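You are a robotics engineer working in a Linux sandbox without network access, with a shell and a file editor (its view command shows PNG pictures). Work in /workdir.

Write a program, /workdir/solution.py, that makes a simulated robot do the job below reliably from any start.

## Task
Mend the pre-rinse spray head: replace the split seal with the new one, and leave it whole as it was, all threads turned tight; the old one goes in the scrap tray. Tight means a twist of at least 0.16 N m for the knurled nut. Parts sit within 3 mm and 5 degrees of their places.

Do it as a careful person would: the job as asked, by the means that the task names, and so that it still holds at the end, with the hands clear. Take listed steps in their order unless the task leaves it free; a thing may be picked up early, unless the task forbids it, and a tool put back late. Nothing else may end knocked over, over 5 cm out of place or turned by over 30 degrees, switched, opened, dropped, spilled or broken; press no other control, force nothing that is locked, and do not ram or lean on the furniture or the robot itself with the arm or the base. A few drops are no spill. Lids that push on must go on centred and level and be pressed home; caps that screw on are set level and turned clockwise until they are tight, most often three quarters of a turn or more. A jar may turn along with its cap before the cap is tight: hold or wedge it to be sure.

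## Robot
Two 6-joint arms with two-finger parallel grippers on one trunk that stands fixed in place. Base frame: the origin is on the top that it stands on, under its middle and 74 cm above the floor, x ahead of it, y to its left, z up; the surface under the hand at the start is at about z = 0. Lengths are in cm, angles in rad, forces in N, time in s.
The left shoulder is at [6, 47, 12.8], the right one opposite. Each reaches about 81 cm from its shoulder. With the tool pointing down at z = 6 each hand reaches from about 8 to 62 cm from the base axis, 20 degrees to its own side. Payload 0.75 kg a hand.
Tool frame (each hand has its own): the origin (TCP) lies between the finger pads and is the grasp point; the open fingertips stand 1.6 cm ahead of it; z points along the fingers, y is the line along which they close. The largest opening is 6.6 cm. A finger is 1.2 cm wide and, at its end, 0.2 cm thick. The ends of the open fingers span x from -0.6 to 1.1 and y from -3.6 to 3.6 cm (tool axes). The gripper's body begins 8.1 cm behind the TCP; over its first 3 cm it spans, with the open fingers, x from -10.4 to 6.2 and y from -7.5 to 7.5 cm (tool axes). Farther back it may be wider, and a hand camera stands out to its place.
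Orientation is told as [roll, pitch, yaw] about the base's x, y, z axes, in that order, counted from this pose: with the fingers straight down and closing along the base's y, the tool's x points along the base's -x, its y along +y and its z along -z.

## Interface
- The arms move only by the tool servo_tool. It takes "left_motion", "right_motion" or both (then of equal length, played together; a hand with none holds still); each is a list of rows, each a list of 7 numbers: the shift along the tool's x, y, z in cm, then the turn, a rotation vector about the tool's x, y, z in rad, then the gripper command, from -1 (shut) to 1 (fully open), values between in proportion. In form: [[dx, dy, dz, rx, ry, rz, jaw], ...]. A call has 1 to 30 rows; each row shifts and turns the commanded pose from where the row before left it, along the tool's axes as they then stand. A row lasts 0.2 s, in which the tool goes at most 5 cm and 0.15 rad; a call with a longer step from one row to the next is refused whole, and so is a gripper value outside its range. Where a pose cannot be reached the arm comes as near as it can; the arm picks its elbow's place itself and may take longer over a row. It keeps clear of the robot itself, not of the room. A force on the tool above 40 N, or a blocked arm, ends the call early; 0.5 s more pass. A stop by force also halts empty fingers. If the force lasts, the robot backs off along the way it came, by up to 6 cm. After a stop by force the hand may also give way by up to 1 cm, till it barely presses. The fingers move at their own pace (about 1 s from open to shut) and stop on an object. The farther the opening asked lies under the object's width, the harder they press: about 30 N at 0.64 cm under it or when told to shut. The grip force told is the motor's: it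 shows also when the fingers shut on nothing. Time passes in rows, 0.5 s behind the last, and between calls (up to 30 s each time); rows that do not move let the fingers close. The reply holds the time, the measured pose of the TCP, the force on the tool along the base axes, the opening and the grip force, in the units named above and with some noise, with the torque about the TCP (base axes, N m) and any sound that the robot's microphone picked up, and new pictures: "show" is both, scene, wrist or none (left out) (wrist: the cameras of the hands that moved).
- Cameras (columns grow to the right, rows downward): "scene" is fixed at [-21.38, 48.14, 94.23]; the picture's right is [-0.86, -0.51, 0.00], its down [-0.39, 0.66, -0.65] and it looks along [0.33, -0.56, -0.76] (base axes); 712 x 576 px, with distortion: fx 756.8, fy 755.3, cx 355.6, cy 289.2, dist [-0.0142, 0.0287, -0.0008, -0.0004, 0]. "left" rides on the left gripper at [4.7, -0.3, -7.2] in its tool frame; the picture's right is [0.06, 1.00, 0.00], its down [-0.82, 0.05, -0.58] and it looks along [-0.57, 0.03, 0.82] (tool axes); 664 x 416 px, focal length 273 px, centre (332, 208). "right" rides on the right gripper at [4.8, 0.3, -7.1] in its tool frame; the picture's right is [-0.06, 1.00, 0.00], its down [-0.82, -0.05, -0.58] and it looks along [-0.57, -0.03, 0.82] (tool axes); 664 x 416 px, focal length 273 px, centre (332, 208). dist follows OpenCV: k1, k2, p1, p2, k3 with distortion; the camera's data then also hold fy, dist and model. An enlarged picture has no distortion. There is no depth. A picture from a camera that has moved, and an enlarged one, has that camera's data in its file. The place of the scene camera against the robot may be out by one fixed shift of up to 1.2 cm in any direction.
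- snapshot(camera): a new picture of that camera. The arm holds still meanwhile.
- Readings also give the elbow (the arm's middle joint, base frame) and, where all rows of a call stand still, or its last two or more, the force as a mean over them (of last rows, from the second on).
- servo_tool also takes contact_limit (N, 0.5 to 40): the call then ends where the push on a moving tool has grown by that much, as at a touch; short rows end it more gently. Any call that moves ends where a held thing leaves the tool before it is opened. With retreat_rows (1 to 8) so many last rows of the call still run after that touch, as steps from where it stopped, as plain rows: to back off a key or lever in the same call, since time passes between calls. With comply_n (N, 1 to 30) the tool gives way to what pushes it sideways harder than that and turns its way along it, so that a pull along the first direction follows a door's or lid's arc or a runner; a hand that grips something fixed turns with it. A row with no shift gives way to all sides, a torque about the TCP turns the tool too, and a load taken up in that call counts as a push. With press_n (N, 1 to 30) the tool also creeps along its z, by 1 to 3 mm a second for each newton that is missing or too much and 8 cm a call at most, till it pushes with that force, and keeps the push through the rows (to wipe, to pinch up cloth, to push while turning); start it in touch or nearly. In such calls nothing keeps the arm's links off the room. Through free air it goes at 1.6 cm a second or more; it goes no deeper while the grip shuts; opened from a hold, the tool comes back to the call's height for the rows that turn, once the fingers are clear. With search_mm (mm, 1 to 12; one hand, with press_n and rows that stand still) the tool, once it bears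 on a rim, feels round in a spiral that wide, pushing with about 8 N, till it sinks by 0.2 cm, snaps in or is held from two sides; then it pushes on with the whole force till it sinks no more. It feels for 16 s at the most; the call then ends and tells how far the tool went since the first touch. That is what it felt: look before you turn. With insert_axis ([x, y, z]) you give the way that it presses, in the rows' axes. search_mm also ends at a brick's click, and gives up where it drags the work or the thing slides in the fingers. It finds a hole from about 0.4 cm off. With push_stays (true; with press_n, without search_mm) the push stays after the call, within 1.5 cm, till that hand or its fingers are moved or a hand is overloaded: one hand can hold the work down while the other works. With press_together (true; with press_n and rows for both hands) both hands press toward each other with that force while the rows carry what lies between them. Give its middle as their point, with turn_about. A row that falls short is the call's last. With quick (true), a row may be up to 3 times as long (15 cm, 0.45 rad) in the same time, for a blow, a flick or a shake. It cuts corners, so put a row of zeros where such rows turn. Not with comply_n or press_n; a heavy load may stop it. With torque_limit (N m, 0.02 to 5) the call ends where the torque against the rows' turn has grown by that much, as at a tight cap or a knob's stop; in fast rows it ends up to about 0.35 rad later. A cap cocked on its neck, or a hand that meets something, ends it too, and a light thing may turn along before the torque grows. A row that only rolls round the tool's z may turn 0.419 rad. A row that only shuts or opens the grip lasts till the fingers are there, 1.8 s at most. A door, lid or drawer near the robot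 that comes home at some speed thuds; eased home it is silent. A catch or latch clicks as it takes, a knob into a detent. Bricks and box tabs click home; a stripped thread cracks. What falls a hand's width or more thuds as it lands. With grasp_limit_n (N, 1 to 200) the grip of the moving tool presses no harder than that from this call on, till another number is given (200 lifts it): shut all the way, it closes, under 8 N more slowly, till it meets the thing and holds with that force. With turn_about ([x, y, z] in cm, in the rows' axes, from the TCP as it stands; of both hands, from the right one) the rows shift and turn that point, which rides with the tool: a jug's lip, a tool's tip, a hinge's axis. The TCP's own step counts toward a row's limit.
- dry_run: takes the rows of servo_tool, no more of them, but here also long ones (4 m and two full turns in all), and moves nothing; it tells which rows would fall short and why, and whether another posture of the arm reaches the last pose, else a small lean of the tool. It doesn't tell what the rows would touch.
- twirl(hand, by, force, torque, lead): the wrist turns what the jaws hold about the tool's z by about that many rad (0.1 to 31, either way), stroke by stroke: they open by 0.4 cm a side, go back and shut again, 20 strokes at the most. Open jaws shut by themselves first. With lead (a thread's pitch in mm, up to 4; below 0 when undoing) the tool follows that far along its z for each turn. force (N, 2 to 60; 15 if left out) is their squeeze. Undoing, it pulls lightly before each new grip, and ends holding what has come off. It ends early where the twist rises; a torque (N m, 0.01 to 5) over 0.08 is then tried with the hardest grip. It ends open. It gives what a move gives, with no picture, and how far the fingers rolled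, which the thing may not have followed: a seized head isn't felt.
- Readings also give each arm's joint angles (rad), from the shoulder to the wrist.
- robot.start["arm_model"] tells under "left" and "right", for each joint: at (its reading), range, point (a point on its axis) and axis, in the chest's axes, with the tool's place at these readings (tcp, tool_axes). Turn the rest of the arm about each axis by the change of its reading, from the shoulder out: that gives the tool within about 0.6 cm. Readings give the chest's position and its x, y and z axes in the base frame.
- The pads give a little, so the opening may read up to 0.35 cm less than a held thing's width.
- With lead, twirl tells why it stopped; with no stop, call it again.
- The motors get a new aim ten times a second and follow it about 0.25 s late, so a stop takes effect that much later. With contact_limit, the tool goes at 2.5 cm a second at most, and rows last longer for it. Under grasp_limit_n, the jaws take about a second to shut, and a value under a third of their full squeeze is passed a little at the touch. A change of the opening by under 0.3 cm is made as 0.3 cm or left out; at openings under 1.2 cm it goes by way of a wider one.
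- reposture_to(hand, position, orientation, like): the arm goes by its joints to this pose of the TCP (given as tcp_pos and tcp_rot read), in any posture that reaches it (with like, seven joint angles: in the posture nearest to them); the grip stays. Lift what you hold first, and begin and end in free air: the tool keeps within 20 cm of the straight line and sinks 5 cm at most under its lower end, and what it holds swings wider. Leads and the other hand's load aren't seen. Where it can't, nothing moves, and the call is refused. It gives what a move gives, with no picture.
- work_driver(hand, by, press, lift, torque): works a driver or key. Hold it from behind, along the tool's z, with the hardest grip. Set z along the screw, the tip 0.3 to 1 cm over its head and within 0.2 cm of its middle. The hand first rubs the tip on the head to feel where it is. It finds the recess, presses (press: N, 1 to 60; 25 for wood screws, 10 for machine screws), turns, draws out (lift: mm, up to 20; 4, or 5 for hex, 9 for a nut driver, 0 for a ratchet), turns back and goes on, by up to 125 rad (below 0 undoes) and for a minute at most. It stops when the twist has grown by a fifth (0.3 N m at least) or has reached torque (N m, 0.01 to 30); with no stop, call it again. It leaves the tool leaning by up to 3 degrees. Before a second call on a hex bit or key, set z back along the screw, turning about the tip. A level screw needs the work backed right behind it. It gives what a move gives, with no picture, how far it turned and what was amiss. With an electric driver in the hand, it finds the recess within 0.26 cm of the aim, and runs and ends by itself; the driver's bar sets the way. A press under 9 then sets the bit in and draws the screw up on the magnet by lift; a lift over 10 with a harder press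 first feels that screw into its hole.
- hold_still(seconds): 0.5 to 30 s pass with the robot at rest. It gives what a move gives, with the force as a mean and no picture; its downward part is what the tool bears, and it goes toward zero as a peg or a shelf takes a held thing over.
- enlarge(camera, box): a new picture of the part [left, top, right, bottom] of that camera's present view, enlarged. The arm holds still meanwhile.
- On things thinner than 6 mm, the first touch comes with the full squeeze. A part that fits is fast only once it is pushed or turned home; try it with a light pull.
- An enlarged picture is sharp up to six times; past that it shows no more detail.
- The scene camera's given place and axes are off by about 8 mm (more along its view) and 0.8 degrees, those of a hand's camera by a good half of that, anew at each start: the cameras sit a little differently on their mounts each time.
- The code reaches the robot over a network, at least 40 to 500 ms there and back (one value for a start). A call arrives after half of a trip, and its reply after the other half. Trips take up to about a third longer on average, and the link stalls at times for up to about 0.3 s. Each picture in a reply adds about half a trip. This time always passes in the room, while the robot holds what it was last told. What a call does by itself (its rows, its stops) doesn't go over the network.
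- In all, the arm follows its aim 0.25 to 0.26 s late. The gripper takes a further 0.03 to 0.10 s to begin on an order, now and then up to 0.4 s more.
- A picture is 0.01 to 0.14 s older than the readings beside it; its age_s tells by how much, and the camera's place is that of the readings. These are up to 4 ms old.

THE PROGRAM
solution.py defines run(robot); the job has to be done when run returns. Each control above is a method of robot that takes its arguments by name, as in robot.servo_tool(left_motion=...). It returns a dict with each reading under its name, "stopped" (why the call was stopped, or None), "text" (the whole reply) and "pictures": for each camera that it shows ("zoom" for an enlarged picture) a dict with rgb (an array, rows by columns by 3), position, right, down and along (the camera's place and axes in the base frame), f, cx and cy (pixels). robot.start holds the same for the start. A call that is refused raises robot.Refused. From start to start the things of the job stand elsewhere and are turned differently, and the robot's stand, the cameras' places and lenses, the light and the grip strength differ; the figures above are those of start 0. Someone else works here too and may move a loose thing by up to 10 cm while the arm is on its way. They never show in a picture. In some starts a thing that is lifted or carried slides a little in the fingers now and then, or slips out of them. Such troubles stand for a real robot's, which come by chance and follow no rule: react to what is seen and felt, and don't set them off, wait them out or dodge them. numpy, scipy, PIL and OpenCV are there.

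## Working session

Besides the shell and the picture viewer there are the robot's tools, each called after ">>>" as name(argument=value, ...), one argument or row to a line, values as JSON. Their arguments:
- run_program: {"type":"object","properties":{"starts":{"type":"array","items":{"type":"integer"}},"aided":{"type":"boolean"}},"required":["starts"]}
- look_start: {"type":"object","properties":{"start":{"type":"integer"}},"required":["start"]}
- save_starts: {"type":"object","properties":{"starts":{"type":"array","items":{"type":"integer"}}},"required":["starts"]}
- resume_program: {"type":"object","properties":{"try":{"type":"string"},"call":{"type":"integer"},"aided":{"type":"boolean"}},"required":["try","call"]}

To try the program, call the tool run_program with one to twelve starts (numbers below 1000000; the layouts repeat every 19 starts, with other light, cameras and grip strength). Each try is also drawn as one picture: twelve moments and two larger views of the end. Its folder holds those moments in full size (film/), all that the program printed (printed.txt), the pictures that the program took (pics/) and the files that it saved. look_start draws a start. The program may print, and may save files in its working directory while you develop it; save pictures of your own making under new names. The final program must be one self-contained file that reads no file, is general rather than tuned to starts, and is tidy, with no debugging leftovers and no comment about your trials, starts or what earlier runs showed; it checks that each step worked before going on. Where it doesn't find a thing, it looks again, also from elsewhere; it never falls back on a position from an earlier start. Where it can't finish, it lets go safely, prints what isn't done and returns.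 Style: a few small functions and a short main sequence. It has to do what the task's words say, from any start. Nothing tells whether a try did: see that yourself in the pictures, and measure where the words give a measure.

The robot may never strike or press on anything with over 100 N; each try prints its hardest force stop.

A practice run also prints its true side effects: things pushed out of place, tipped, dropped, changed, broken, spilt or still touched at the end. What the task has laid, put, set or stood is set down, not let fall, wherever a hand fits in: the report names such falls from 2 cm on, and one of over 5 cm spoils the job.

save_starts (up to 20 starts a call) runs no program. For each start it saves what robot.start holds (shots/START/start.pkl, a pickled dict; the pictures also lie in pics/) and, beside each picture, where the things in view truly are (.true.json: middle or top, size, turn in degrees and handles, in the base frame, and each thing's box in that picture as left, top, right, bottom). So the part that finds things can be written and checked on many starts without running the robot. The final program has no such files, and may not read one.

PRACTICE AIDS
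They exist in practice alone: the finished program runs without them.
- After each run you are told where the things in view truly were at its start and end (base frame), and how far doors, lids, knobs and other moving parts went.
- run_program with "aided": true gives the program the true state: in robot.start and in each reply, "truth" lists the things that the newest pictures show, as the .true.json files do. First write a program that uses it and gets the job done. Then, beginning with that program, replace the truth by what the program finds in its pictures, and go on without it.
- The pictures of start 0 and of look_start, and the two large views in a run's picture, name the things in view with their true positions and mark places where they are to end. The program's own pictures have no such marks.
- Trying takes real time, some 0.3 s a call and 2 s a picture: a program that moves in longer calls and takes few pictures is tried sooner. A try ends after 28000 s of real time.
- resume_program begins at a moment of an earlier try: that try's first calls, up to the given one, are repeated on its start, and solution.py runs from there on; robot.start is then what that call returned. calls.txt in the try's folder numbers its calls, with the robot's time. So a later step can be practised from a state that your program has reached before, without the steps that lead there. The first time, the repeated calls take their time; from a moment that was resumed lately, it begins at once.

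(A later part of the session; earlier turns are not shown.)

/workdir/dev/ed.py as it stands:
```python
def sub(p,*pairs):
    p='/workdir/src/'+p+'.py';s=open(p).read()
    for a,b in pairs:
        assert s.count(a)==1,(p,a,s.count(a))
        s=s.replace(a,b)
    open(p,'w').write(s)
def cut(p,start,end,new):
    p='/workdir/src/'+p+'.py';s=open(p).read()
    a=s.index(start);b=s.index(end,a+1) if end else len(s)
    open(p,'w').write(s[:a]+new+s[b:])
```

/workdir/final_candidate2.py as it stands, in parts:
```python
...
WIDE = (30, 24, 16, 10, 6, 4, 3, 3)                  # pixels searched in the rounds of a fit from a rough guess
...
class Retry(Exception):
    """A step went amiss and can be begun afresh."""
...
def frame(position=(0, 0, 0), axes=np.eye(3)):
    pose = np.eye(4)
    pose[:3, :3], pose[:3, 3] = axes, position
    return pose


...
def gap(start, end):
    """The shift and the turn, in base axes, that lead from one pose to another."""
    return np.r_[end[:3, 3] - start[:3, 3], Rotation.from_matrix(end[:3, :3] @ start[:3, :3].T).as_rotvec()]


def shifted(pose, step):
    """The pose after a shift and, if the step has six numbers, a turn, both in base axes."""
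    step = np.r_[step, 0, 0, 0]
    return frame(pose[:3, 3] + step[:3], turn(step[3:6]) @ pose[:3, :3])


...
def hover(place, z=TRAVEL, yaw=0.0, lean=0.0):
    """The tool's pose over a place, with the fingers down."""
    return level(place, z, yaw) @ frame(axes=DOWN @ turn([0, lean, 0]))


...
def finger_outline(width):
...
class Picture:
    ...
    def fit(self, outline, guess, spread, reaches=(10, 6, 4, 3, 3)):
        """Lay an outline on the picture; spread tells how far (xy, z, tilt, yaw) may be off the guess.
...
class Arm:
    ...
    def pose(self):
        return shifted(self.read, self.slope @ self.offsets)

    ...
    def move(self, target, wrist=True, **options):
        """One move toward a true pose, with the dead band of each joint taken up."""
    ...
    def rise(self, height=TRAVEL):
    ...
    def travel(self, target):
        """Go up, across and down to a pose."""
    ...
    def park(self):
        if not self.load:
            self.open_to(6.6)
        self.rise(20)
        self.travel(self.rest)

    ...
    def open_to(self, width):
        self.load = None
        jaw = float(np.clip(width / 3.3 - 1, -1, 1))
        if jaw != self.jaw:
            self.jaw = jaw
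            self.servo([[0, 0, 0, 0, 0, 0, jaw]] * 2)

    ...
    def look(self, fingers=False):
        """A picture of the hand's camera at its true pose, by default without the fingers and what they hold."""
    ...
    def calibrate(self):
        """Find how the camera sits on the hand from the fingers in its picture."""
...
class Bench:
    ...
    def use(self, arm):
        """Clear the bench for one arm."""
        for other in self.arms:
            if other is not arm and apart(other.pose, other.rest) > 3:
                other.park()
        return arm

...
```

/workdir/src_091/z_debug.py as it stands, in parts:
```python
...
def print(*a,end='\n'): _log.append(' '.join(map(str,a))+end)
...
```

View /workdir/dev/t.png

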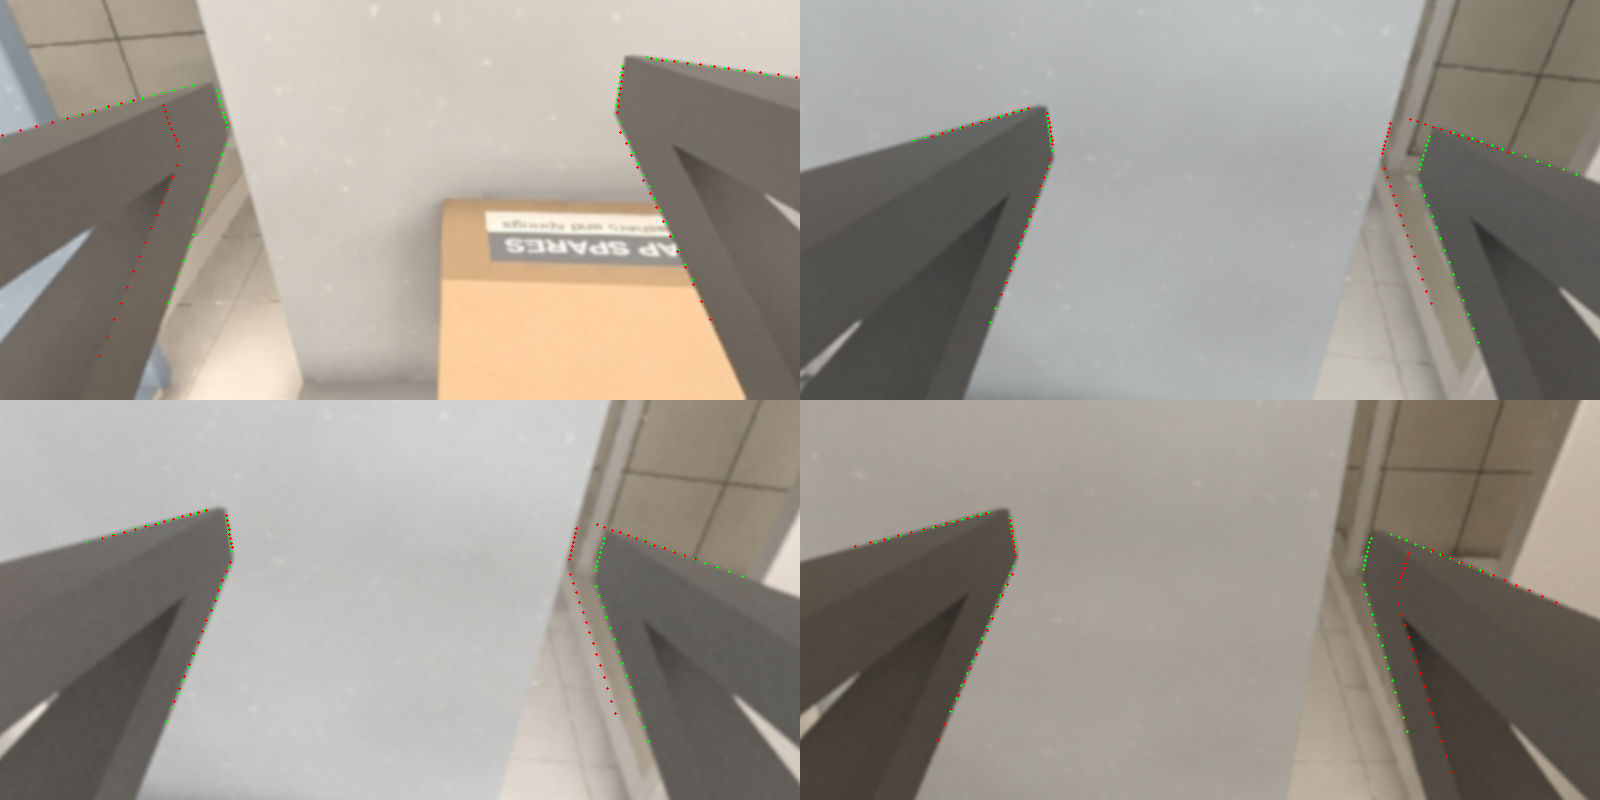

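```bash
cd /workdir && cp -r src src_093 && python3 - <<'E'
import sys; sys.path.insert(0,'/workdir/dev')
from ed import sub
sub('c_arm',('''        """Find how the camera sits on the hand from the fingers in its picture."""
        picture = self.look(fingers=True)
        picture.pose = self.mount
        tool, match = picture.fit(lambda eye: finger_outline(self.width), np.eye(4), (0.5, 0.5, 0.004, 0.008), WIDE)
        if match > 0.7:
            self.mount = inv(tool) @ self.mount
        return match > 0.7
''','''        """Find how the camera sits on the hand from the fingers in its pictures; two backgrounds have to agree."""
        found = []
        self.open_to(6.6)
        for inward in np.linspace(1, 0.5, 5):
            self.travel(hover(self.rest[:2, 3] * (1, inward), self.rest[2, 3]))
            picture = self.look(fingers=True)
            picture.pose = self.mount
            fits = [picture.fit(lambda eye: finger_outline(self.width), frame(guess), (0.5, 0.5, 0.004, 0.008), WIDE)
                    for guess in product((0, -1.2, 1.2), repeat=3)]
            tool, match = max(fits, key=lambda each: each[1])
            if match > 0.75 and any(norm(gap(tool, other)) < 0.15 for other in found):
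                self.mount = inv(tool) @ self.mount
                return
            found.append(tool)
        raise Retry(f"the fingers aren't plain to see for the {self.side} camera")
'''))
sub('d_bench',('''            arm.park()
            if not any(arm.calibrate() or arm.move(shifted(arm.pose, (-3, 0, -2))) for _ in range(3)):
                print(f"The {arm.side} camera's place is taken as given.")
''','''            arm.rise(20)
            arm.calibrate()
            arm.park()
'''))
E
cat src/z_debug.py; cat dev/sum.py
```

```text
# ======== debug harness (not part of the final program)
np.set_printoptions(precision=2,suppress=True,linewidth=200)
def _deg(v): return np.r_[v[:3],np.degrees(v[3:])].round(2)
_S={'n':0}
def _truth(arm,part):
    for t in arm.reply.get('truth') or []:
        if t['name']==part.name: return t
def _wrap(cls,name,after):
    f=getattr(cls,name)
    def g(self,*a,**k):
        r=f(self,*a,**k);after(self,r,*a,**k);return r
    setattr(cls,name,g)
def _pre(cls,name,before):
    f=getattr(cls,name)
    def g(self,*a,**k):
        before(self,*a,**k);return f(self,*a,**k)
    setattr(cls,name,g)
def _tr(arm,part):
    t=_truth(arm,part)
    return '' if not t else f" true {t.get('centre')} tilt {t.get('tilt')}"
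_fit=Picture.fit
def _fit2(self,*a,**k):
    r=_fit(self,*a,**k);_S['m']=max(r[1],_S['m']) if _S.get('in') else r[1];return r
Picture.fit=_fit2
_pre(Picture,'choose',lambda *a,**k:_S.update({'m':0,'in':1}))
_wrap(Picture,'choose',lambda *a,**k:_S.update({'in':0}))
def _T(): return f"[{_S['n']} {_S['t']:.0f}s]"
_wrap(Arm,'calibrate',lambda s,r:print(' calib',s.side,round(_S['m'],2),s.mount[:3,3]))
_pre(Bench,'register',lambda *a:_S.update(ms=[]))
_wrap(Picture,'fit',lambda s,r,*a,**k:_S.setdefault('ms',[]).append(r[1]) if getattr(a[0],'__self__',None).__class__ is Head else None)
_wrap(Bench,'register',lambda s,r,a:_S.get('quiet') or print('   reg',round(max(_S['ms']),2),'err',_deg(a.slope@a.offsets),'z',a.pose[2,3].round(1)))
_wrap(Bench,'sight',lambda s,r,a,t,h:print('   sight',t.name,r,round(_S['m'],2),t.foot(),'tilt',np.degrees(tilt_of(t.pose)).round(1),np.degrees(heading(t.pose)).round(),'z',a.pose[2,3].round(1),_tr(a,t)))
_wrap(Bench,'see_fitted',lambda s,r,p,t:_S.get('quiet') or print('   fitted',t.name,r,round(_S['m'],2),_deg(gap(s.head.pose@frame(UP*t.seat),t.pose))))
def _ml(a,r,p):
    print('   held',a.load.name,round(_S['m'],2),a.held[:3,3],np.degrees(a.held[:2,2]),'w',a.width,'bel',apply(a.pose@a.held,UP*a.load.height/2),_tr(a,a.load))
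_wrap(Arm,'measure_load',_ml)
_wrap(Arm,'creep',lambda a,r,t,**k:print('   creep',r,_deg(gap(t,a.pose))[:3],'F',a.reply[a.side+'_force']))
_wrap(Arm,'shut_on',lambda a,r,p,l:_S.get('quiet') or print('   shut',a.width,a.reply[a.side+'_grasp_force']))
_wrap(Bench,'survey',lambda s,r:print('survey',_T(),s.head.pose[:2,3],np.degrees(heading(s.head.pose)).round(1),'tray',s.tray.pose[:2,3],'seal',s.new.pose[:2,3]))
_wrap(Bench,'best_grasp',lambda s,r,a,p:np.abs(r).max()>0.1 and print('   grasp',np.round(r,2)))
_wrap(Bench,'free_place',lambda s,r,p,a:print('   place',*r))
for _n in('pick','lay_down','put_in_tray','fit_on','find'):
    _pre(Bench,_n,lambda s,a,p,*x,_n=_n:print(' ',_n,a.side,p.name,_T()))
_pre(Bench,'take_nut',lambda s,*a:_S.update(quiet=1))
def _tn(s,r,a,y):
    _S['quiet']=0;t=_truth(a,s.nut);print(f'({r:.2f}',end=') ')
_wrap(Bench,'take_nut',_tn)
_wrap(Arm,'twist',lambda a,r:(_S.update(tw=r),print(f'{r:.2f}',end=' ')))
_wrap(Arm,'press',lambda a,r,f,**k:print('   press',f,k,a.pose[:3,3],a.reply[a.side+'_force'],a.reply['stopped']))
_wrap(Bench,'tighten',lambda s,r:print('\n tight',round(_S['tw'],2),_T()))
import builtins as _b, atexit
_log=[]
def print(*a,end='\n'): _log.append(' '.join(map(str,a))+end)
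_run=run
def run(robot):
    try: _run(robot)
    finally:
        txt=''.join(_log);open('log.txt','w').write(txt)
        keep=[l[:80] for l in re.sub('(Again|Stopped), s','\n\\1, s',txt).split('\n') if l.startswith(('The ','Again','Stopped'))]
        _b.print('\n'.join([k for i,k in enumerate(keep) if k not in keep[:i]][-6:]))
import pickle as _pk
class _Proxy:
    def __init__(s,r): s._r=r;s.start=r.start;s.Refused=r.Refused
    def __getattr__(s,k):
        f=getattr(s._r,k)
        def g(**a):
            _S['n']+=1;r=f(**a);_S['t']=r.get('clock',0);_S['truth']=r.get('truth')
            for sd in('left','right'):
                if sd+'_motion' in a:
                    m=np.array(a[sd+'_motion']);_H.append(f"     {_T()} {sd} {len(m)} rows {m[:,:6].sum(0)} jaw {m[-1,6]:.2f} -> {r[sd+'_tcp_pos']} F {r[sd+'_force']} w {r[sd+'_grip_width']} {(r['stopped'] or '')[:70]}")
            if r.get('stopped') and not {'torque_limit','search_mm'}&a.keys(): print('\n'.join(['   STOP']+_H[-5:]))
            snd=[r['heard']] if 'heard' in r else [l for l in r['text'].split('\n') if 'heard' in l.lower()]
            if snd: print('   SOUND',_T(),snd)
            return r
        return g
_states={};_H=[]
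def _dump(b,*a):
    _states[_S['n']]=_pk.dumps(dict(poses=[t.pose for t in (b.head,b.tray,*b.parts)],taken=b.taken,
      arms=[{k:(v.name if k=='load' and v else {x:y for x,y in v.items() if x!='pictures'} if k=='reply' else v) for k,v in vars(m).items() if k!='robot'} for m in b.arms]))
    _S['ov']=vars(b.overview)
for _n in('pick','lay_down','put_in_tray','fit_on','find','unscrew','tighten'): _pre(Bench,_n,_dump)
def restore(robot,folder,n):
    st,ov,start=_pk.load(open(f'/workdir/runs/{folder}/states.pkl','rb'));d=_pk.loads(st[n])
    now=robot.start;robot.start=start;b=Bench(robot);robot.start=now;_S['n']=n
    for t,p in zip((b.head,b.tray,*b.parts),d['poses']):t.pose=p
    b.taken=d.get('taken',[]);b.overview=Picture.__new__(Picture);vars(b.overview).update(ov)
    for m,v in zip(b.arms,d['arms']):
        vars(m).update(v);m.sounds=b.sounds;m.load=next((p for p in b.parts if p.name==v['load']),None)
    return b
_run2=run
def run(robot):
    global _run
    robot=_Proxy(robot);_S['t']=0
    if 'trial' in globals():
        try: trial(robot)
        finally: _b.print(''.join(_log))
        return
    try: _run2(robot)
    finally: _pk.dump((_states,_S.get('ov'),dict(robot.start)),open('states.pkl','wb'))

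import zlib as _z
_finds=[];_init=Picture.__init__
def _init2(p,d): _init(p,d);p._raw=list(d['position']);p._truth=_S.get('truth')
Picture.__init__=_init2
_pre(Picture,'guesses',lambda p,thing,around,half,*a,**k:_S.update(args=(around,half,bool(a))))
def _keep(p,r,thing,guesses,spread):
    _finds.append(dict(n=_S['n'],name=thing.name,raw=getattr(p,'_raw',None),pose=p.pose,free=_z.compress(p.free.tobytes()),args=_S['args'],
        spread=[spread(g) for _,g in guesses[:1]],
        squash=getattr(thing,'squash',1),result=r,truth=[t for t in getattr(p,'_truth',None) or [] if t['name']==thing.name]))
_wrap(Picture,'choose',_keep)
_run3=run
def run(robot):
    try: _run3(robot)
    finally: _pk.dump(_finds,open('finds.pkl','wb'))
import sys,glob,re
for d in sorted(glob.glob(f'/workdir/runs/{sys.argv[1]}_*'),key=lambda d:int(d.split('start')[1])):
    t=open(d+'/log.txt').read()
    ev=[re.sub(r'\(the readings.*|stopped in row \d+ \(\w+ hand\): |Again, since |the force on the tool passed its limit ','',l[l.find('Again'):])[:48] for l in t.split('\n') if 'Again' in l]
    tw=re.findall(r'tight ([\d.]+) \[(\d+) (\d+)s',t)
    print(d.split('/')[-1],'OK' if 'is mended' in t else 'FAIL '+str(re.findall('Stopped, since ([^.]*)',t)),tw,'search',t.count('search_mm'),len(ev),list(dict.fromkeys(ev))[:6])
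```

```bash
cd /workdir && python3 - <<'E'
import sys; sys.path.insert(0,'/workdir/dev')
from ed import sub
sub('c_arm',('''        found = []
        self.open_to(6.6)
        for inward''','''        self.park()
        found = []
        for inward'''))
sub('d_bench',('''            arm.rise(20)
            arm.calibrate()
''','''            self.use(arm).calibrate()
'''))
sub('z_debug',("print(' calib',s.side,round(_S['m'],2),s.mount[:3,3])","print(' calib',s.side,s.pose[:3,3],s.mount[:3,3])"))
E
dev/mk
```

```text
1363 solution.py
```

>>> run_program(
  starts=[242,244,245,246,247,248,249,250,251,252,253,254],
  aided=false,
)

```text
start 242: the program ran to its end; ended at 1047 s after 754 calls; force stops 0; side effects: none; picture: runs/095_start242/film.png
truly, at the start (base frame, cm): new seal middle [12.6, -9.2, 0.5], turned 152.0 degrees; spray face middle [22.5, 2.0, 8.4], turned -90.0 degrees; bumper ring middle [22.5, 2.0, 7.7], turned -90.0 degrees; knurled nut middle [22.5, 2.0, 9.9], turned -90.0 degrees; spray scrap top [19.7, 31.0, 0.4], turned -116.0 degrees; scrap tray middle [19.7, 31.0, 1.3], turned -116.0 degrees; leaflet middle [56.7, 3.6, 13.3], turned -87.0 degrees; tap spares box middle [61.5, -44.0, 5.0], turned -95.0 degrees
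truly, at the end (base frame, cm): spray face middle [22.5, 2.1, 8.4], turned -95.0 degrees; bumper ring middle [22.5, 2.0, 7.7], turned -93.0 degrees; knurled nut middle [22.5, 2.0, 9.9], turned 96.0 degrees; split seal middle [19.6, 31.0, 0.9], turned -90.0 degrees; spray scrap top [19.7, 31.0, 0.4], turned -116.0 degrees; scrap tray middle [19.7, 31.0, 1.3], turned -116.0 degrees; tap spares box middle [61.5, -44.0, 5.0], turned -95.0 degrees
The spray head is mended.

start 244: the program ran to its end; ended at 1044 s after 786 calls; force stops 0; side effects: none; picture: runs/095_start244/film.png
truly, at the start (base frame, cm): new seal middle [33.6, 8.1, 0.5], turned 70.0 degrees; spray face middle [22.5, 2.0, 8.4], turned -90.0 degrees; bumper ring middle [22.5, 2.0, 7.7], turned -90.0 degrees; knurled nut middle [22.5, 2.0, 9.9], turned -90.0 degrees; spray scrap top [10.4, 15.5, 0.4], turned -88.0 degrees; scrap tray middle [10.4, 15.5, 1.3], turned -88.0 degrees; leaflet middle [59.7, 12.5, 13.3], turned -97.0 degrees
truly, at the end (base frame, cm): spray face middle [22.6, 1.9, 8.4], turned -92.0 degrees; bumper ring middle [22.5, 2.0, 7.7], turned -89.0 degrees; knurled nut middle [22.5, 2.0, 9.9], turned 14.0 degrees; split seal middle [10.3, 15.5, 0.9], turned -89.0 degrees; spray scrap top [10.4, 15.5, 0.4], turned -88.0 degrees; tap spares box middle [61.5, -44.0, 5.0], turned -95.0 degrees
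Again, since the bumper ring is stuck on the stud.
The spray head is mended.

start 245: the program ran to its end; ended at 876 s after 721 calls; force stops 0; side effects: none; picture: runs/095_start245/film.png
truly, at the start (base frame, cm): new seal middle [7.6, -13.5, 0.5], turned 163.0 degrees; spray face middle [12.5, 7.0, 8.4], turned -90.0 degrees; bumper ring middle [12.5, 7.0, 7.7], turned -90.0 degrees; knurled nut middle [12.5, 7.0, 9.9], turned -90.0 degrees; spray scrap top [11.9, 25.7, 0.4], turned -106.0 degrees; leaflet middle [44.4, 13.4, 13.3], turned -104.0 degrees; tap spares box middle [51.5, -39.0, 5.0], turned -95.0 degrees; scrap tray middle [11.9, 25.7, 1.3], turned -106.0 degrees
truly, at the end (base frame, cm): spray face middle [12.5, 7.0, 8.4], turned -95.0 degrees; bumper ring middle [12.5, 7.0, 7.7], turned -104.0 degrees; knurled nut middle [12.5, 7.0, 9.9], turned 83.0 degrees; split seal middle [11.8, 25.7, 0.9], turned -88.0 degrees; spray scrap top [11.9, 25.7, 0.4], turned -106.0 degrees; tap spares box middle [51.5, -39.0, 5.0], turned -95.0 degrees; scrap tray middle [11.9, 25.7, 1.3], turned -106.0 degrees; leaflet middle [44.4, 13.4, 13.3], turned -104.0 degrees
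The spray head is mended.

start 246: the program ran to its end; ended at 972 s after 747 calls; force stops 0; side effects: none; picture: runs/095_start246/film.png
truly, at the start (base frame, cm): new seal middle [16.0, -20.8, 0.5], turned 78.0 degrees; spray face middle [22.5, -13.0, 8.4], turned -90.0 degrees; bumper ring middle [22.5, -13.0, 7.7], turned -90.0 degrees; knurled nut middle [22.5, -13.0, 9.9], turned -90.0 degrees; spray scrap top [20.6, 10.9, 0.4], turned -56.0 degrees
truly, at the end (base frame, cm): spray face middle [22.5, -13.0, 8.4], turned -94.0 degrees; bumper ring middle [22.5, -13.0, 7.7], turned -95.0 degrees; knurled nut middle [22.5, -13.0, 9.9], turned 73.0 degrees; split seal middle [20.4, 10.9, 0.9], turned -18.0 degrees; spray scrap top [20.6, 10.9, 0.4], turned -56.0 degrees; tap spares box middle [61.5, -59.0, 5.0], turned -95.0 degrees
The spray head is mended.

start 247: the program ran to its end; ended at 914 s after 716 calls; force stops 0; side effects: none; picture: runs/095_start247/film.png
truly, at the start (base frame, cm): new seal middle [6.5, -14.9, 0.5], turned -117.0 degrees; spray face middle [17.5, -8.0, 8.4], turned -90.0 degrees; bumper ring middle [17.5, -8.0, 7.7], turned -90.0 degrees; knurled nut middle [17.5, -8.0, 9.9], turned -90.0 degrees; spray scrap top [15.1, 6.8, 0.4], turned -110.0 degrees; tap spares box middle [56.5, -54.0, 5.0], turned -95.0 degrees; leaflet middle [53.6, -8.1, 13.3], turned -86.0 degrees
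truly, at the end (base frame, cm): spray face middle [17.6, -8.0, 8.4], turned -92.0 degrees; bumper ring middle [17.5, -8.0, 7.7], turned -88.0 degrees; knurled nut middle [17.5, -8.0, 9.9], turned 78.0 degrees; split seal middle [15.1, 6.8, 0.9], turned -104.0 degrees; spray scrap top [15.1, 6.8, 0.4], turned -110.0 degrees; tap spares box middle [56.5, -54.0, 5.0], turned -95.0 degrees
The spray head is mended.

start 248: the program ran to its end; ended at 825 s after 713 calls; force stops 0; side effects: none; picture: runs/095_start248/film.png
truly, at the start (base frame, cm): new seal middle [10.2, -14.7, 0.5], turned 115.0 degrees; spray face middle [12.5, 7.0, 8.4], turned -90.0 degrees; bumper ring middle [12.5, 7.0, 7.7], turned -90.0 degrees; knurled nut middle [12.5, 7.0, 9.9], turned -90.0 degrees; spray scrap top [3.6, 24.9, 0.4], turned -74.0 degrees; tap spares box middle [51.5, -39.0, 5.0], turned -95.0 degrees; leaflet middle [45.2, 11.0, 13.3], turned -106.0 degrees; scrap tray middle [3.6, 24.9, 1.3], turned -74.0 degrees
truly, at the end (base frame, cm): spray face middle [12.5, 7.1, 8.4], turned -92.0 degrees; bumper ring middle [12.5, 7.0, 7.7], turned -91.0 degrees; knurled nut middle [12.5, 7.0, 9.9], turned 92.0 degrees; split seal middle [3.4, 25.0, 0.9], turned -91.0 degrees; spray scrap top [3.6, 24.9, 0.4], turned -74.0 degrees; tap spares box middle [51.5, -39.0, 5.0], turned -95.0 degrees; scrap tray middle [3.6, 24.9, 1.3], turned -74.0 degrees; leaflet middle [45.2, 11.0, 13.3], turned -106.0 degrees
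The spray head is mended.

start 249: the program ran to its end; ended at 955 s after 822 calls; force stops 0; side effects: none; picture: runs/095_start249/film.png
truly, at the start (base frame, cm): new seal middle [14.7, -24.7, 0.5], turned 139.0 degrees; spray face middle [12.5, -8.0, 8.4], turned -90.0 degrees; bumper ring middle [12.5, -8.0, 7.7], turned -90.0 degrees; knurled nut middle [12.5, -8.0, 9.9], turned -90.0 degrees; spray scrap top [16.7, 8.6, 0.4], turned -112.0 degrees; tap spares box middle [51.5, -54.0, 5.0], turned -95.0 degrees
truly, at the end (base frame, cm): spray face middle [12.6, -7.9, 8.4], turned -94.0 degrees; bumper ring middle [12.5, -8.0, 7.7], turned -102.0 degrees; knurled nut middle [12.5, -8.0, 9.9], turned 91.0 degrees; split seal middle [16.6, 8.6, 0.9], turned 74.0 degrees; spray scrap top [16.7, 8.6, 0.4], turned -112.0 degrees; tap spares box middle [51.5, -54.0, 5.0], turned -95.0 degrees
Again, since the split seal slipped out of the fingers.
The spray head is mended.

start 250: the program ran to its end; ended at 945 s after 813 calls; force stops 0; side effects: none; picture: runs/095_start250/film.png
truly, at the start (base frame, cm): new seal middle [25.4, -6.5, 0.5], turned 41.0 degrees; spray face middle [17.5, -3.0, 8.4], turned -90.0 degrees; bumper ring middle [17.5, -3.0, 7.7], turned -90.0 degrees; knurled nut middle [17.5, -3.0, 9.9], turned -90.0 degrees; spray scrap top [13.7, 11.7, 0.4], turned -74.0 degrees; leaflet middle [46.2, -8.4, 13.3], turned -75.0 degrees; scrap tray middle [13.7, 11.7, 1.3], turned -74.0 degrees
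truly, at the end (base frame, cm): spray face middle [17.5, -3.0, 8.4], turned -95.0 degrees; bumper ring middle [17.5, -3.0, 7.7], turned -90.0 degrees; knurled nut middle [17.5, -3.0, 9.9], turned 104.0 degrees; split seal middle [13.7, 11.7, 0.9], turned -75.0 degrees; spray scrap top [13.7, 11.7, 0.4], turned -74.0 degrees; tap spares box middle [56.5, -49.0, 5.0], turned -95.0 degrees
The spray head is mended.

start 251: the program ran to its end; ended at 1171 s after 745 calls; force stops 0; side effects: none; picture: runs/095_start251/film.png
truly, at the start (base frame, cm): new seal middle [30.7, -15.0, 0.5], turned 177.0 degrees; spray face middle [22.5, 7.0, 8.4], turned -90.0 degrees; bumper ring middle [22.5, 7.0, 7.7], turned -90.0 degrees; knurled nut middle [22.5, 7.0, 9.9], turned -90.0 degrees; spray scrap top [27.4, 20.9, 0.4], turned -109.0 degrees; scrap tray middle [27.4, 20.9, 1.3], turned -109.0 degrees; leaflet middle [55.2, -4.4, 13.3], turned -99.0 degrees
truly, at the end (base frame, cm): spray face middle [22.5, 7.0, 8.4], turned -98.0 degrees; bumper ring middle [22.5, 7.0, 7.7], turned -92.0 degrees; knurled nut middle [22.5, 7.0, 9.9], turned 97.0 degrees; split seal middle [27.2, 21.0, 0.9], turned -91.0 degrees; spray scrap top [27.4, 20.9, 0.4], turned -109.0 degrees; scrap tray middle [27.4, 20.9, 1.3], turned -109.0 degrees; tap spares box middle [61.5, -39.0, 5.0], turned -95.0 degrees
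The spray head is mended.

start 252: the program ran to its end; ended at 849 s after 738 calls; force stops 0; side effects: none; picture: runs/095_start252/film.png
truly, at the start (base frame, cm): new seal middle [11.9, -28.9, 0.5], turned 62.0 degrees; spray face middle [12.5, -8.0, 8.4], turned -90.0 degrees; bumper ring middle [12.5, -8.0, 7.7], turned -90.0 degrees; knurled nut middle [12.5, -8.0, 9.9], turned -90.0 degrees; spray scrap top [15.2, 8.3, 0.4], turned -104.0 degrees; tap spares box middle [51.5, -54.0, 5.0], turned -95.0 degrees
truly, at the end (base frame, cm): spray face middle [12.5, -8.1, 8.4], turned -95.0 degrees; bumper ring middle [12.5, -8.0, 7.7], turned -96.0 degrees; knurled nut middle [12.5, -8.0, 9.9], turned 102.0 degrees; split seal middle [15.2, 8.1, 0.9], turned -105.0 degrees; spray scrap top [15.2, 8.3, 0.4], turned -104.0 degrees; tap spares box middle [51.5, -54.0, 5.0], turned -95.0 degrees
The spray head is mended.

start 253: the program ran to its end; ended at 890 s after 754 calls; force stops 0; side effects: none; picture: runs/095_start253/film.png
truly, at the start (base frame, cm): new seal middle [5.5, -11.7, 0.5], turned 90.0 degrees; spray face middle [12.5, 2.0, 8.4], turned -90.0 degrees; bumper ring middle [12.5, 2.0, 7.7], turned -90.0 degrees; knurled nut middle [12.5, 2.0, 9.9], turned -90.0 degrees; spray scrap top [6.4, 22.8, 0.4], turned -96.0 degrees; tap spares box middle [51.5, -44.0, 5.0], turned -95.0 degrees; scrap tray middle [6.4, 22.8, 1.3], turned -96.0 degrees; leaflet middle [44.4, -4.4, 13.3], turned -80.0 degrees
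truly, at the end (base frame, cm): spray face middle [12.5, 1.9, 8.4], turned -93.0 degrees; bumper ring middle [12.5, 2.0, 7.7], turned -88.0 degrees; knurled nut middle [12.5, 2.0, 9.9], turned -81.0 degrees; split seal middle [6.5, 22.9, 0.9], turned -90.0 degrees; spray scrap top [6.4, 22.8, 0.4], turned -96.0 degrees; tap spares box middle [51.5, -44.0, 5.0], turned -95.0 degrees; scrap tray middle [6.4, 22.8, 1.3], turned -96.0 degrees
The spray head is mended.

start 254: the program ran to its end; ended at 973 s after 731 calls; force stops 0; side effects: none; picture: runs/095_start254/film.png
truly, at the start (base frame, cm): new seal middle [10.6, -21.4, 0.5], turned -161.0 degrees; spray face middle [22.5, 2.0, 8.4], turned -90.0 degrees; bumper ring middle [22.5, 2.0, 7.7], turned -90.0 degrees; knurled nut middle [22.5, 2.0, 9.9], turned -90.0 degrees; spray scrap top [14.6, 22.5, 0.4], turned -87.0 degrees; leaflet middle [57.9, -2.9, 13.3], turned -96.0 degrees; scrap tray middle [14.6, 22.5, 1.3], turned -87.0 degrees
truly, at the end (base frame, cm): spray face middle [22.5, 2.1, 8.4], turned -93.0 degrees; bumper ring middle [22.5, 2.0, 7.7], turned -91.0 degrees; knurled nut middle [22.5, 2.0, 9.9], turned 105.0 degrees; split seal middle [14.4, 22.6, 0.9], turned -103.0 degrees; spray scrap top [14.6, 22.5, 0.4], turned -87.0 degrees; scrap tray middle [14.6, 22.5, 1.3], turned -87.0 degrees; tap spares box middle [61.5, -44.0, 5.0], turned -95.0 degrees
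The spray head is mended.
```

```bash
cd /workdir && python3 dev/sum.py 095; grep -h calib runs/095_*/log.txt | awk '{print $2,$3,$4,$5,$6}' | tr '\n' ';'; echo; for n in 253 244 254; do grep -B1 ' tight' runs/095_start$n/log.txt | cut -c1-700; done
```

```text
095_start242 OK [('0.32', '737', '1019')] search 0 0 []
095_start244 OK [('0.32', '761', '1000')] search 1 1 ['the bumper ring is stuck on the stud.']
095_start245 OK [('0.32', '705', '855')] search 2 0 []
095_start246 OK [('0.33', '723', '933')] search 1 0 []
095_start247 OK [('0.28', '692', '875')] search 2 0 []
095_start248 OK [('0.37', '698', '805')] search 1 0 []
095_start249 OK [('0.31', '799', '918')] search 1 1 ['the split seal slipped out of the fingers.']
095_start250 OK [('0.32', '789', '906')] search 1 0 []
095_start251 OK [('0.39', '729', '1144')] search 1 0 []
095_start252 OK [('0.3', '716', '812')] search 2 0 []
095_start253 OK [('0.29', '731', '852')] search 0 0 []
095_start254 OK [('0.29', '715', '947')] search 0 0 []
left [27.84 41.09 28.22] [;right [ 28.02 -41.02 28.06];left [28.13 41.16 28.05] [;right [ 28.04 -41.06 27.89];left [28. 41. 28.01] [;right [ 28.02 -40.88 28.05];left [27.65 41.08 28.14] [;right [ 27.68 -41.1 27.75];left [27.93 41.08 27.74] [;right [ 27.99 -41. 27.84];left [28.17 41.01 27.97] [;right [ 28.13 -41.13 28.03];left [27.92 41.03 27.73] [;right [ 27.84 -41.3 27.73];left [27.99 41.05 28.11] [;right [ 28.02 -41.05 27.95];left [27.9 41.12 28.06] [;right [ 27.91 -41.11 28.34];left [27.97 41.18 28. ];right [ 28.08 -41.06 28.06];left [27.98 41.09 28.21] [;right [ 27.99 -41.03 27.86];left [28.05 40.98 28.14] [;right [ 28.16 -40.98 28.08];
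(0.57) 0.05 (0.54) 0.04 (0.46) 0.05 (0.42) 0.01 (0.37) 0.08 (0.29) 0.05 (0.30) 0.09 (0.21) 0.03 (0.18) 0.04 (0.08) 0.01 (0.05) 0.04 (-0.02) 0.05 (-0.06) 0.08 (-0.09) 0.02 (-0.17) 0.09 (-0.13) (-0.09) 0.22 0.25 0.24 0.29 0.29 
 tight 0.29 [731 852s]
(0.56) 0.04 (0.47) 0.06 (0.42) 0.07 (0.38) 0.06 (0.31) 0.04 (0.31) 0.02 (0.22) 0.08 (0.18) 0.09 (0.14) 0.05 (0.08) 0.05 (0.04) 0.07 (0.03) 0.09 (0.01) 0.01 (-0.07) 0.07 (-0.05) -0.23 (-0.20) (-0.06) 0.29 0.30 0.32 
 tight 0.32 [761 1000s]
(0.51) 0.03 (0.44) 0.02 (0.41) 0.02 (0.29) 0.02 (0.31) 0.06 (0.20) 0.06 (0.20) 0.03 (0.14) 0.06 (0.11) 0.05 (0.03) 0.00 (0.02) 0.06 (-0.02) 0.05 (-0.03) 0.08 (-0.09) 0.01 (-0.06) (-0.09) 0.24 0.25 0.30 0.29 
 tight 0.29 [715 947s]
```

```bash
cd /workdir && grep -v '^   reg' runs/095_start253/log.txt | cut -c1-260 | head -30; echo ...; grep -v '^   reg' runs/095_start253/log.txt | cut -c1-260 | tail -42; grep -c . runs/095_start253/calls.txt
```

```text
 calib left [27.98 41.09 28.21] [ 4.63 -0.08 -6.96]
 calib right [ 27.99 -41.03  27.86] [ 4.17  0.37 -6.55]
survey [26 36s] [10.9 -0.2] -0.6 tray [ 5.09 20.22] seal [  3.81 -13.96]
(-0.11) (-0.09) (-0.01) (-0.01) (0.08) (0.05) (0.13) (0.13) (0.20) (0.19) (0.23) (0.30) (0.29) (0.36) (0.39) (0.46)   find right knurled nut [161 216s]
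   fitted knurled nut True 1.0 [-0.05 -0.    0.63 -0.09  0.72 -0.  ]
  pick right knurled nut [165 219s]
   creep False [-0.02 -0.01 -0.04] F [-2.9, -15.6, -4.0]
   shut 2.39 32.8
   creep False [-0.01  0.05 -0.01] F [2.3, 15.9, -0.4]
  lay_down right knurled nut [182 234s]
   place [ 18.4 -12.2   0. ] 0
   held knurled nut 1.0 [0.35 0.03 2.19] [ 0.55 -1.57] w 2.39 bel [ 18.07 -12.32  15.1 ] 
   creep False [ 0.1   0.05 -0.08] F [-1.3, -4.6, 2.6]
  find right knurled nut [196 250s]
   sight knurled nut True 1.0 [ 18.48 -12.27  -0.45] tilt 0.1 0.0 z 16.3 
  find right bumper ring [199 254s]
   fitted bumper ring True 0.98 [-0.03  0.   -0.05 -0.25 -0.38  0.  ]
  pick right bumper ring [205 261s]
   creep False [-0.01 -0.02  0.06] F [-1.0, -3.9, 2.5]
   shut 5.72 32.8
   SOUND [221 275s] ['pop']
   creep False [ 0.03 -0.01 -0.05] F [4.2, 18.3, 2.7]
  lay_down right bumper ring [228 281s]
   place [ 12.4 -15.2   0. ] 0
   held bumper ring 1.0 [0.33 0.1  3.1 ] [ 0.7  -2.61] w 5.72 bel [ 12.26 -15.41  14.6 ] 
   creep False [-0.04 -0.02 -0.12] F [-2.9, -8.8, 3.1]
  find right bumper ring [242 296s]
   sight bumper ring True 1.0 [ 12.45 -15.33  -0.16] tilt 0.9 0.0 z 16.3 
  find right spray face [245 300s]
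   fitted spray face True 1.0 [-0.03  0.01  0.01 -0.28 -0.4  29.97]
...
  find right spray face [447 517s]
   fitted spray face True 0.99 [-0.   -0.09  0.01 -0.04 -0.17 29.86]
  find right bumper ring [454 523s]
   sight bumper ring True 1.0 [ 12.46 -15.28  -0.14] tilt 0.8 -0.0 z 16.1 
  pick right bumper ring [459 529s]
   sight bumper ring True 1.0 [ 12.39 -15.28  -0.07] tilt 0.6 0.0 z 8.3 
   sight bumper ring True 1.0 [ 12.41 -15.28  -0.05] tilt 0.5 0.0 z 5.5 
   creep False [-0.03  0.09 -0.  ] F [0.2, -0.6, 3.7]
   shut 2.84 30.5
  fit_on right bumper ring [476 549s]
   held bumper ring 1.0 [0.25 0.06 3.05] [ 1.43 -1.03] w 2.84 bel [10.66 -0.01 14.61] 
   held bumper ring 0.96 [0.24 0.06 3.05] [ 1.45 -1.08] w 2.84 bel [10.84 -0.15 12.6 ] 
   creep False [ 0.1   0.03 -0.15] F [-2.1, -16.7, -4.5]
   held bumper ring 0.94 [0.25 0.06 3.04] [ 1.44 -1.05] w 2.84 bel [10.98 -0.21 11.23] 
   creep True [-0.01  0.07  0.07] F [-0.4, 0.6, 3.6]
  find right bumper ring [514 583s]
   fitted bumper ring True 0.98 [-0.04 -0.05  0.08 -0.2  -0.37 -0.  ]
   press 6 {} [11.25  0.17 11.15] [-0.1, -4.2, 5.2] None
   press 14 {} [11.27  0.15 11.13] [0.2, 2.8, 18.1] None
   SOUND [543 612s] ['snap']
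   press 22 {} [11.25  0.11 11.07] [0.3, 3.3, 27.7] None
  find right knurled nut [544 614s]
   sight knurled nut True 1.0 [ 18.54 -12.29  -0.45] tilt 0.1 0.0 z 16.1 
  pick right knurled nut [549 620s]
   sight knurled nut True 1.0 [ 18.52 -12.26  -0.25] tilt 0.2 0.0 z 6.6 
   sight knurled nut True 1.0 [ 18.45 -12.28  -0.17] tilt 0.1 0.0 z 4.0 
   creep False [ 0.05 -0.05 -0.05] F [-4.0, -9.1, 1.3]
   shut 2.39 33.2
  fit_on right knurled nut [572 644s]
   held knurled nut 0.96 [0.25 0.04 2.19] [ 1.93 -2.17] w 2.39 bel [10.62 -0.3  14.92] 
   held knurled nut 0.96 [0.24 0.07 2.18] [ 2.5  -2.87] w 2.39 bel [10.91 -0.18 11.9 ] 
   creep True [ 0.02  0.02 -0.15] F [-2.1, -15.6, -3.9]
  find right knurled nut [588 659s]
   fitted knurled nut True 1.0 [-0.08 -0.02  0.61  0.51  0.94 -0.01]
(0.57) 0.05 (0.54) 0.04 (0.46) 0.05 (0.42) 0.01 (0.37) 0.08 (0.29) 0.05 (0.30) 0.09 (0.21) 0.03 (0.18) 0.04 (0.08) 0.01 (0.05) 0.04 (-0.02) 0.05 (-0.06) 0.08 (-0.09) 0.02 (-0.17) 0.09 (-0.13) (-0.09) 0.22 0.25 0.24 0.29 0.29 
 tight 0.29 [731 852s]
  find left split seal [735 860s]
   sight split seal True 0.99 [ 5.79 20.81 -0.17] tilt 0.2 0.0 z 15.8 
   sight scrap tray True 1.0 [ 5.61 20.71  0.04] tilt 0.3 84.0 z 15.8 
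   fitted bumper ring True 0.98 [-0.04  0.01 -0.02 -0.12 -0.63  0.  ]
   fitted knurled nut True 1.0 [-0.11  0.02 -0.08  0.14  1.61  0.08]
The spray head is mended.
754
```

```bash
cd /workdir && dev/mk final && cp solution.py final_candidate3.py && awk 'length>120' solution.py | wc -l; md5sum solution.py
```

```text
1247 solution.py
0
f2427f2e586f6b0ca631699739fd96c6  solution.py
```

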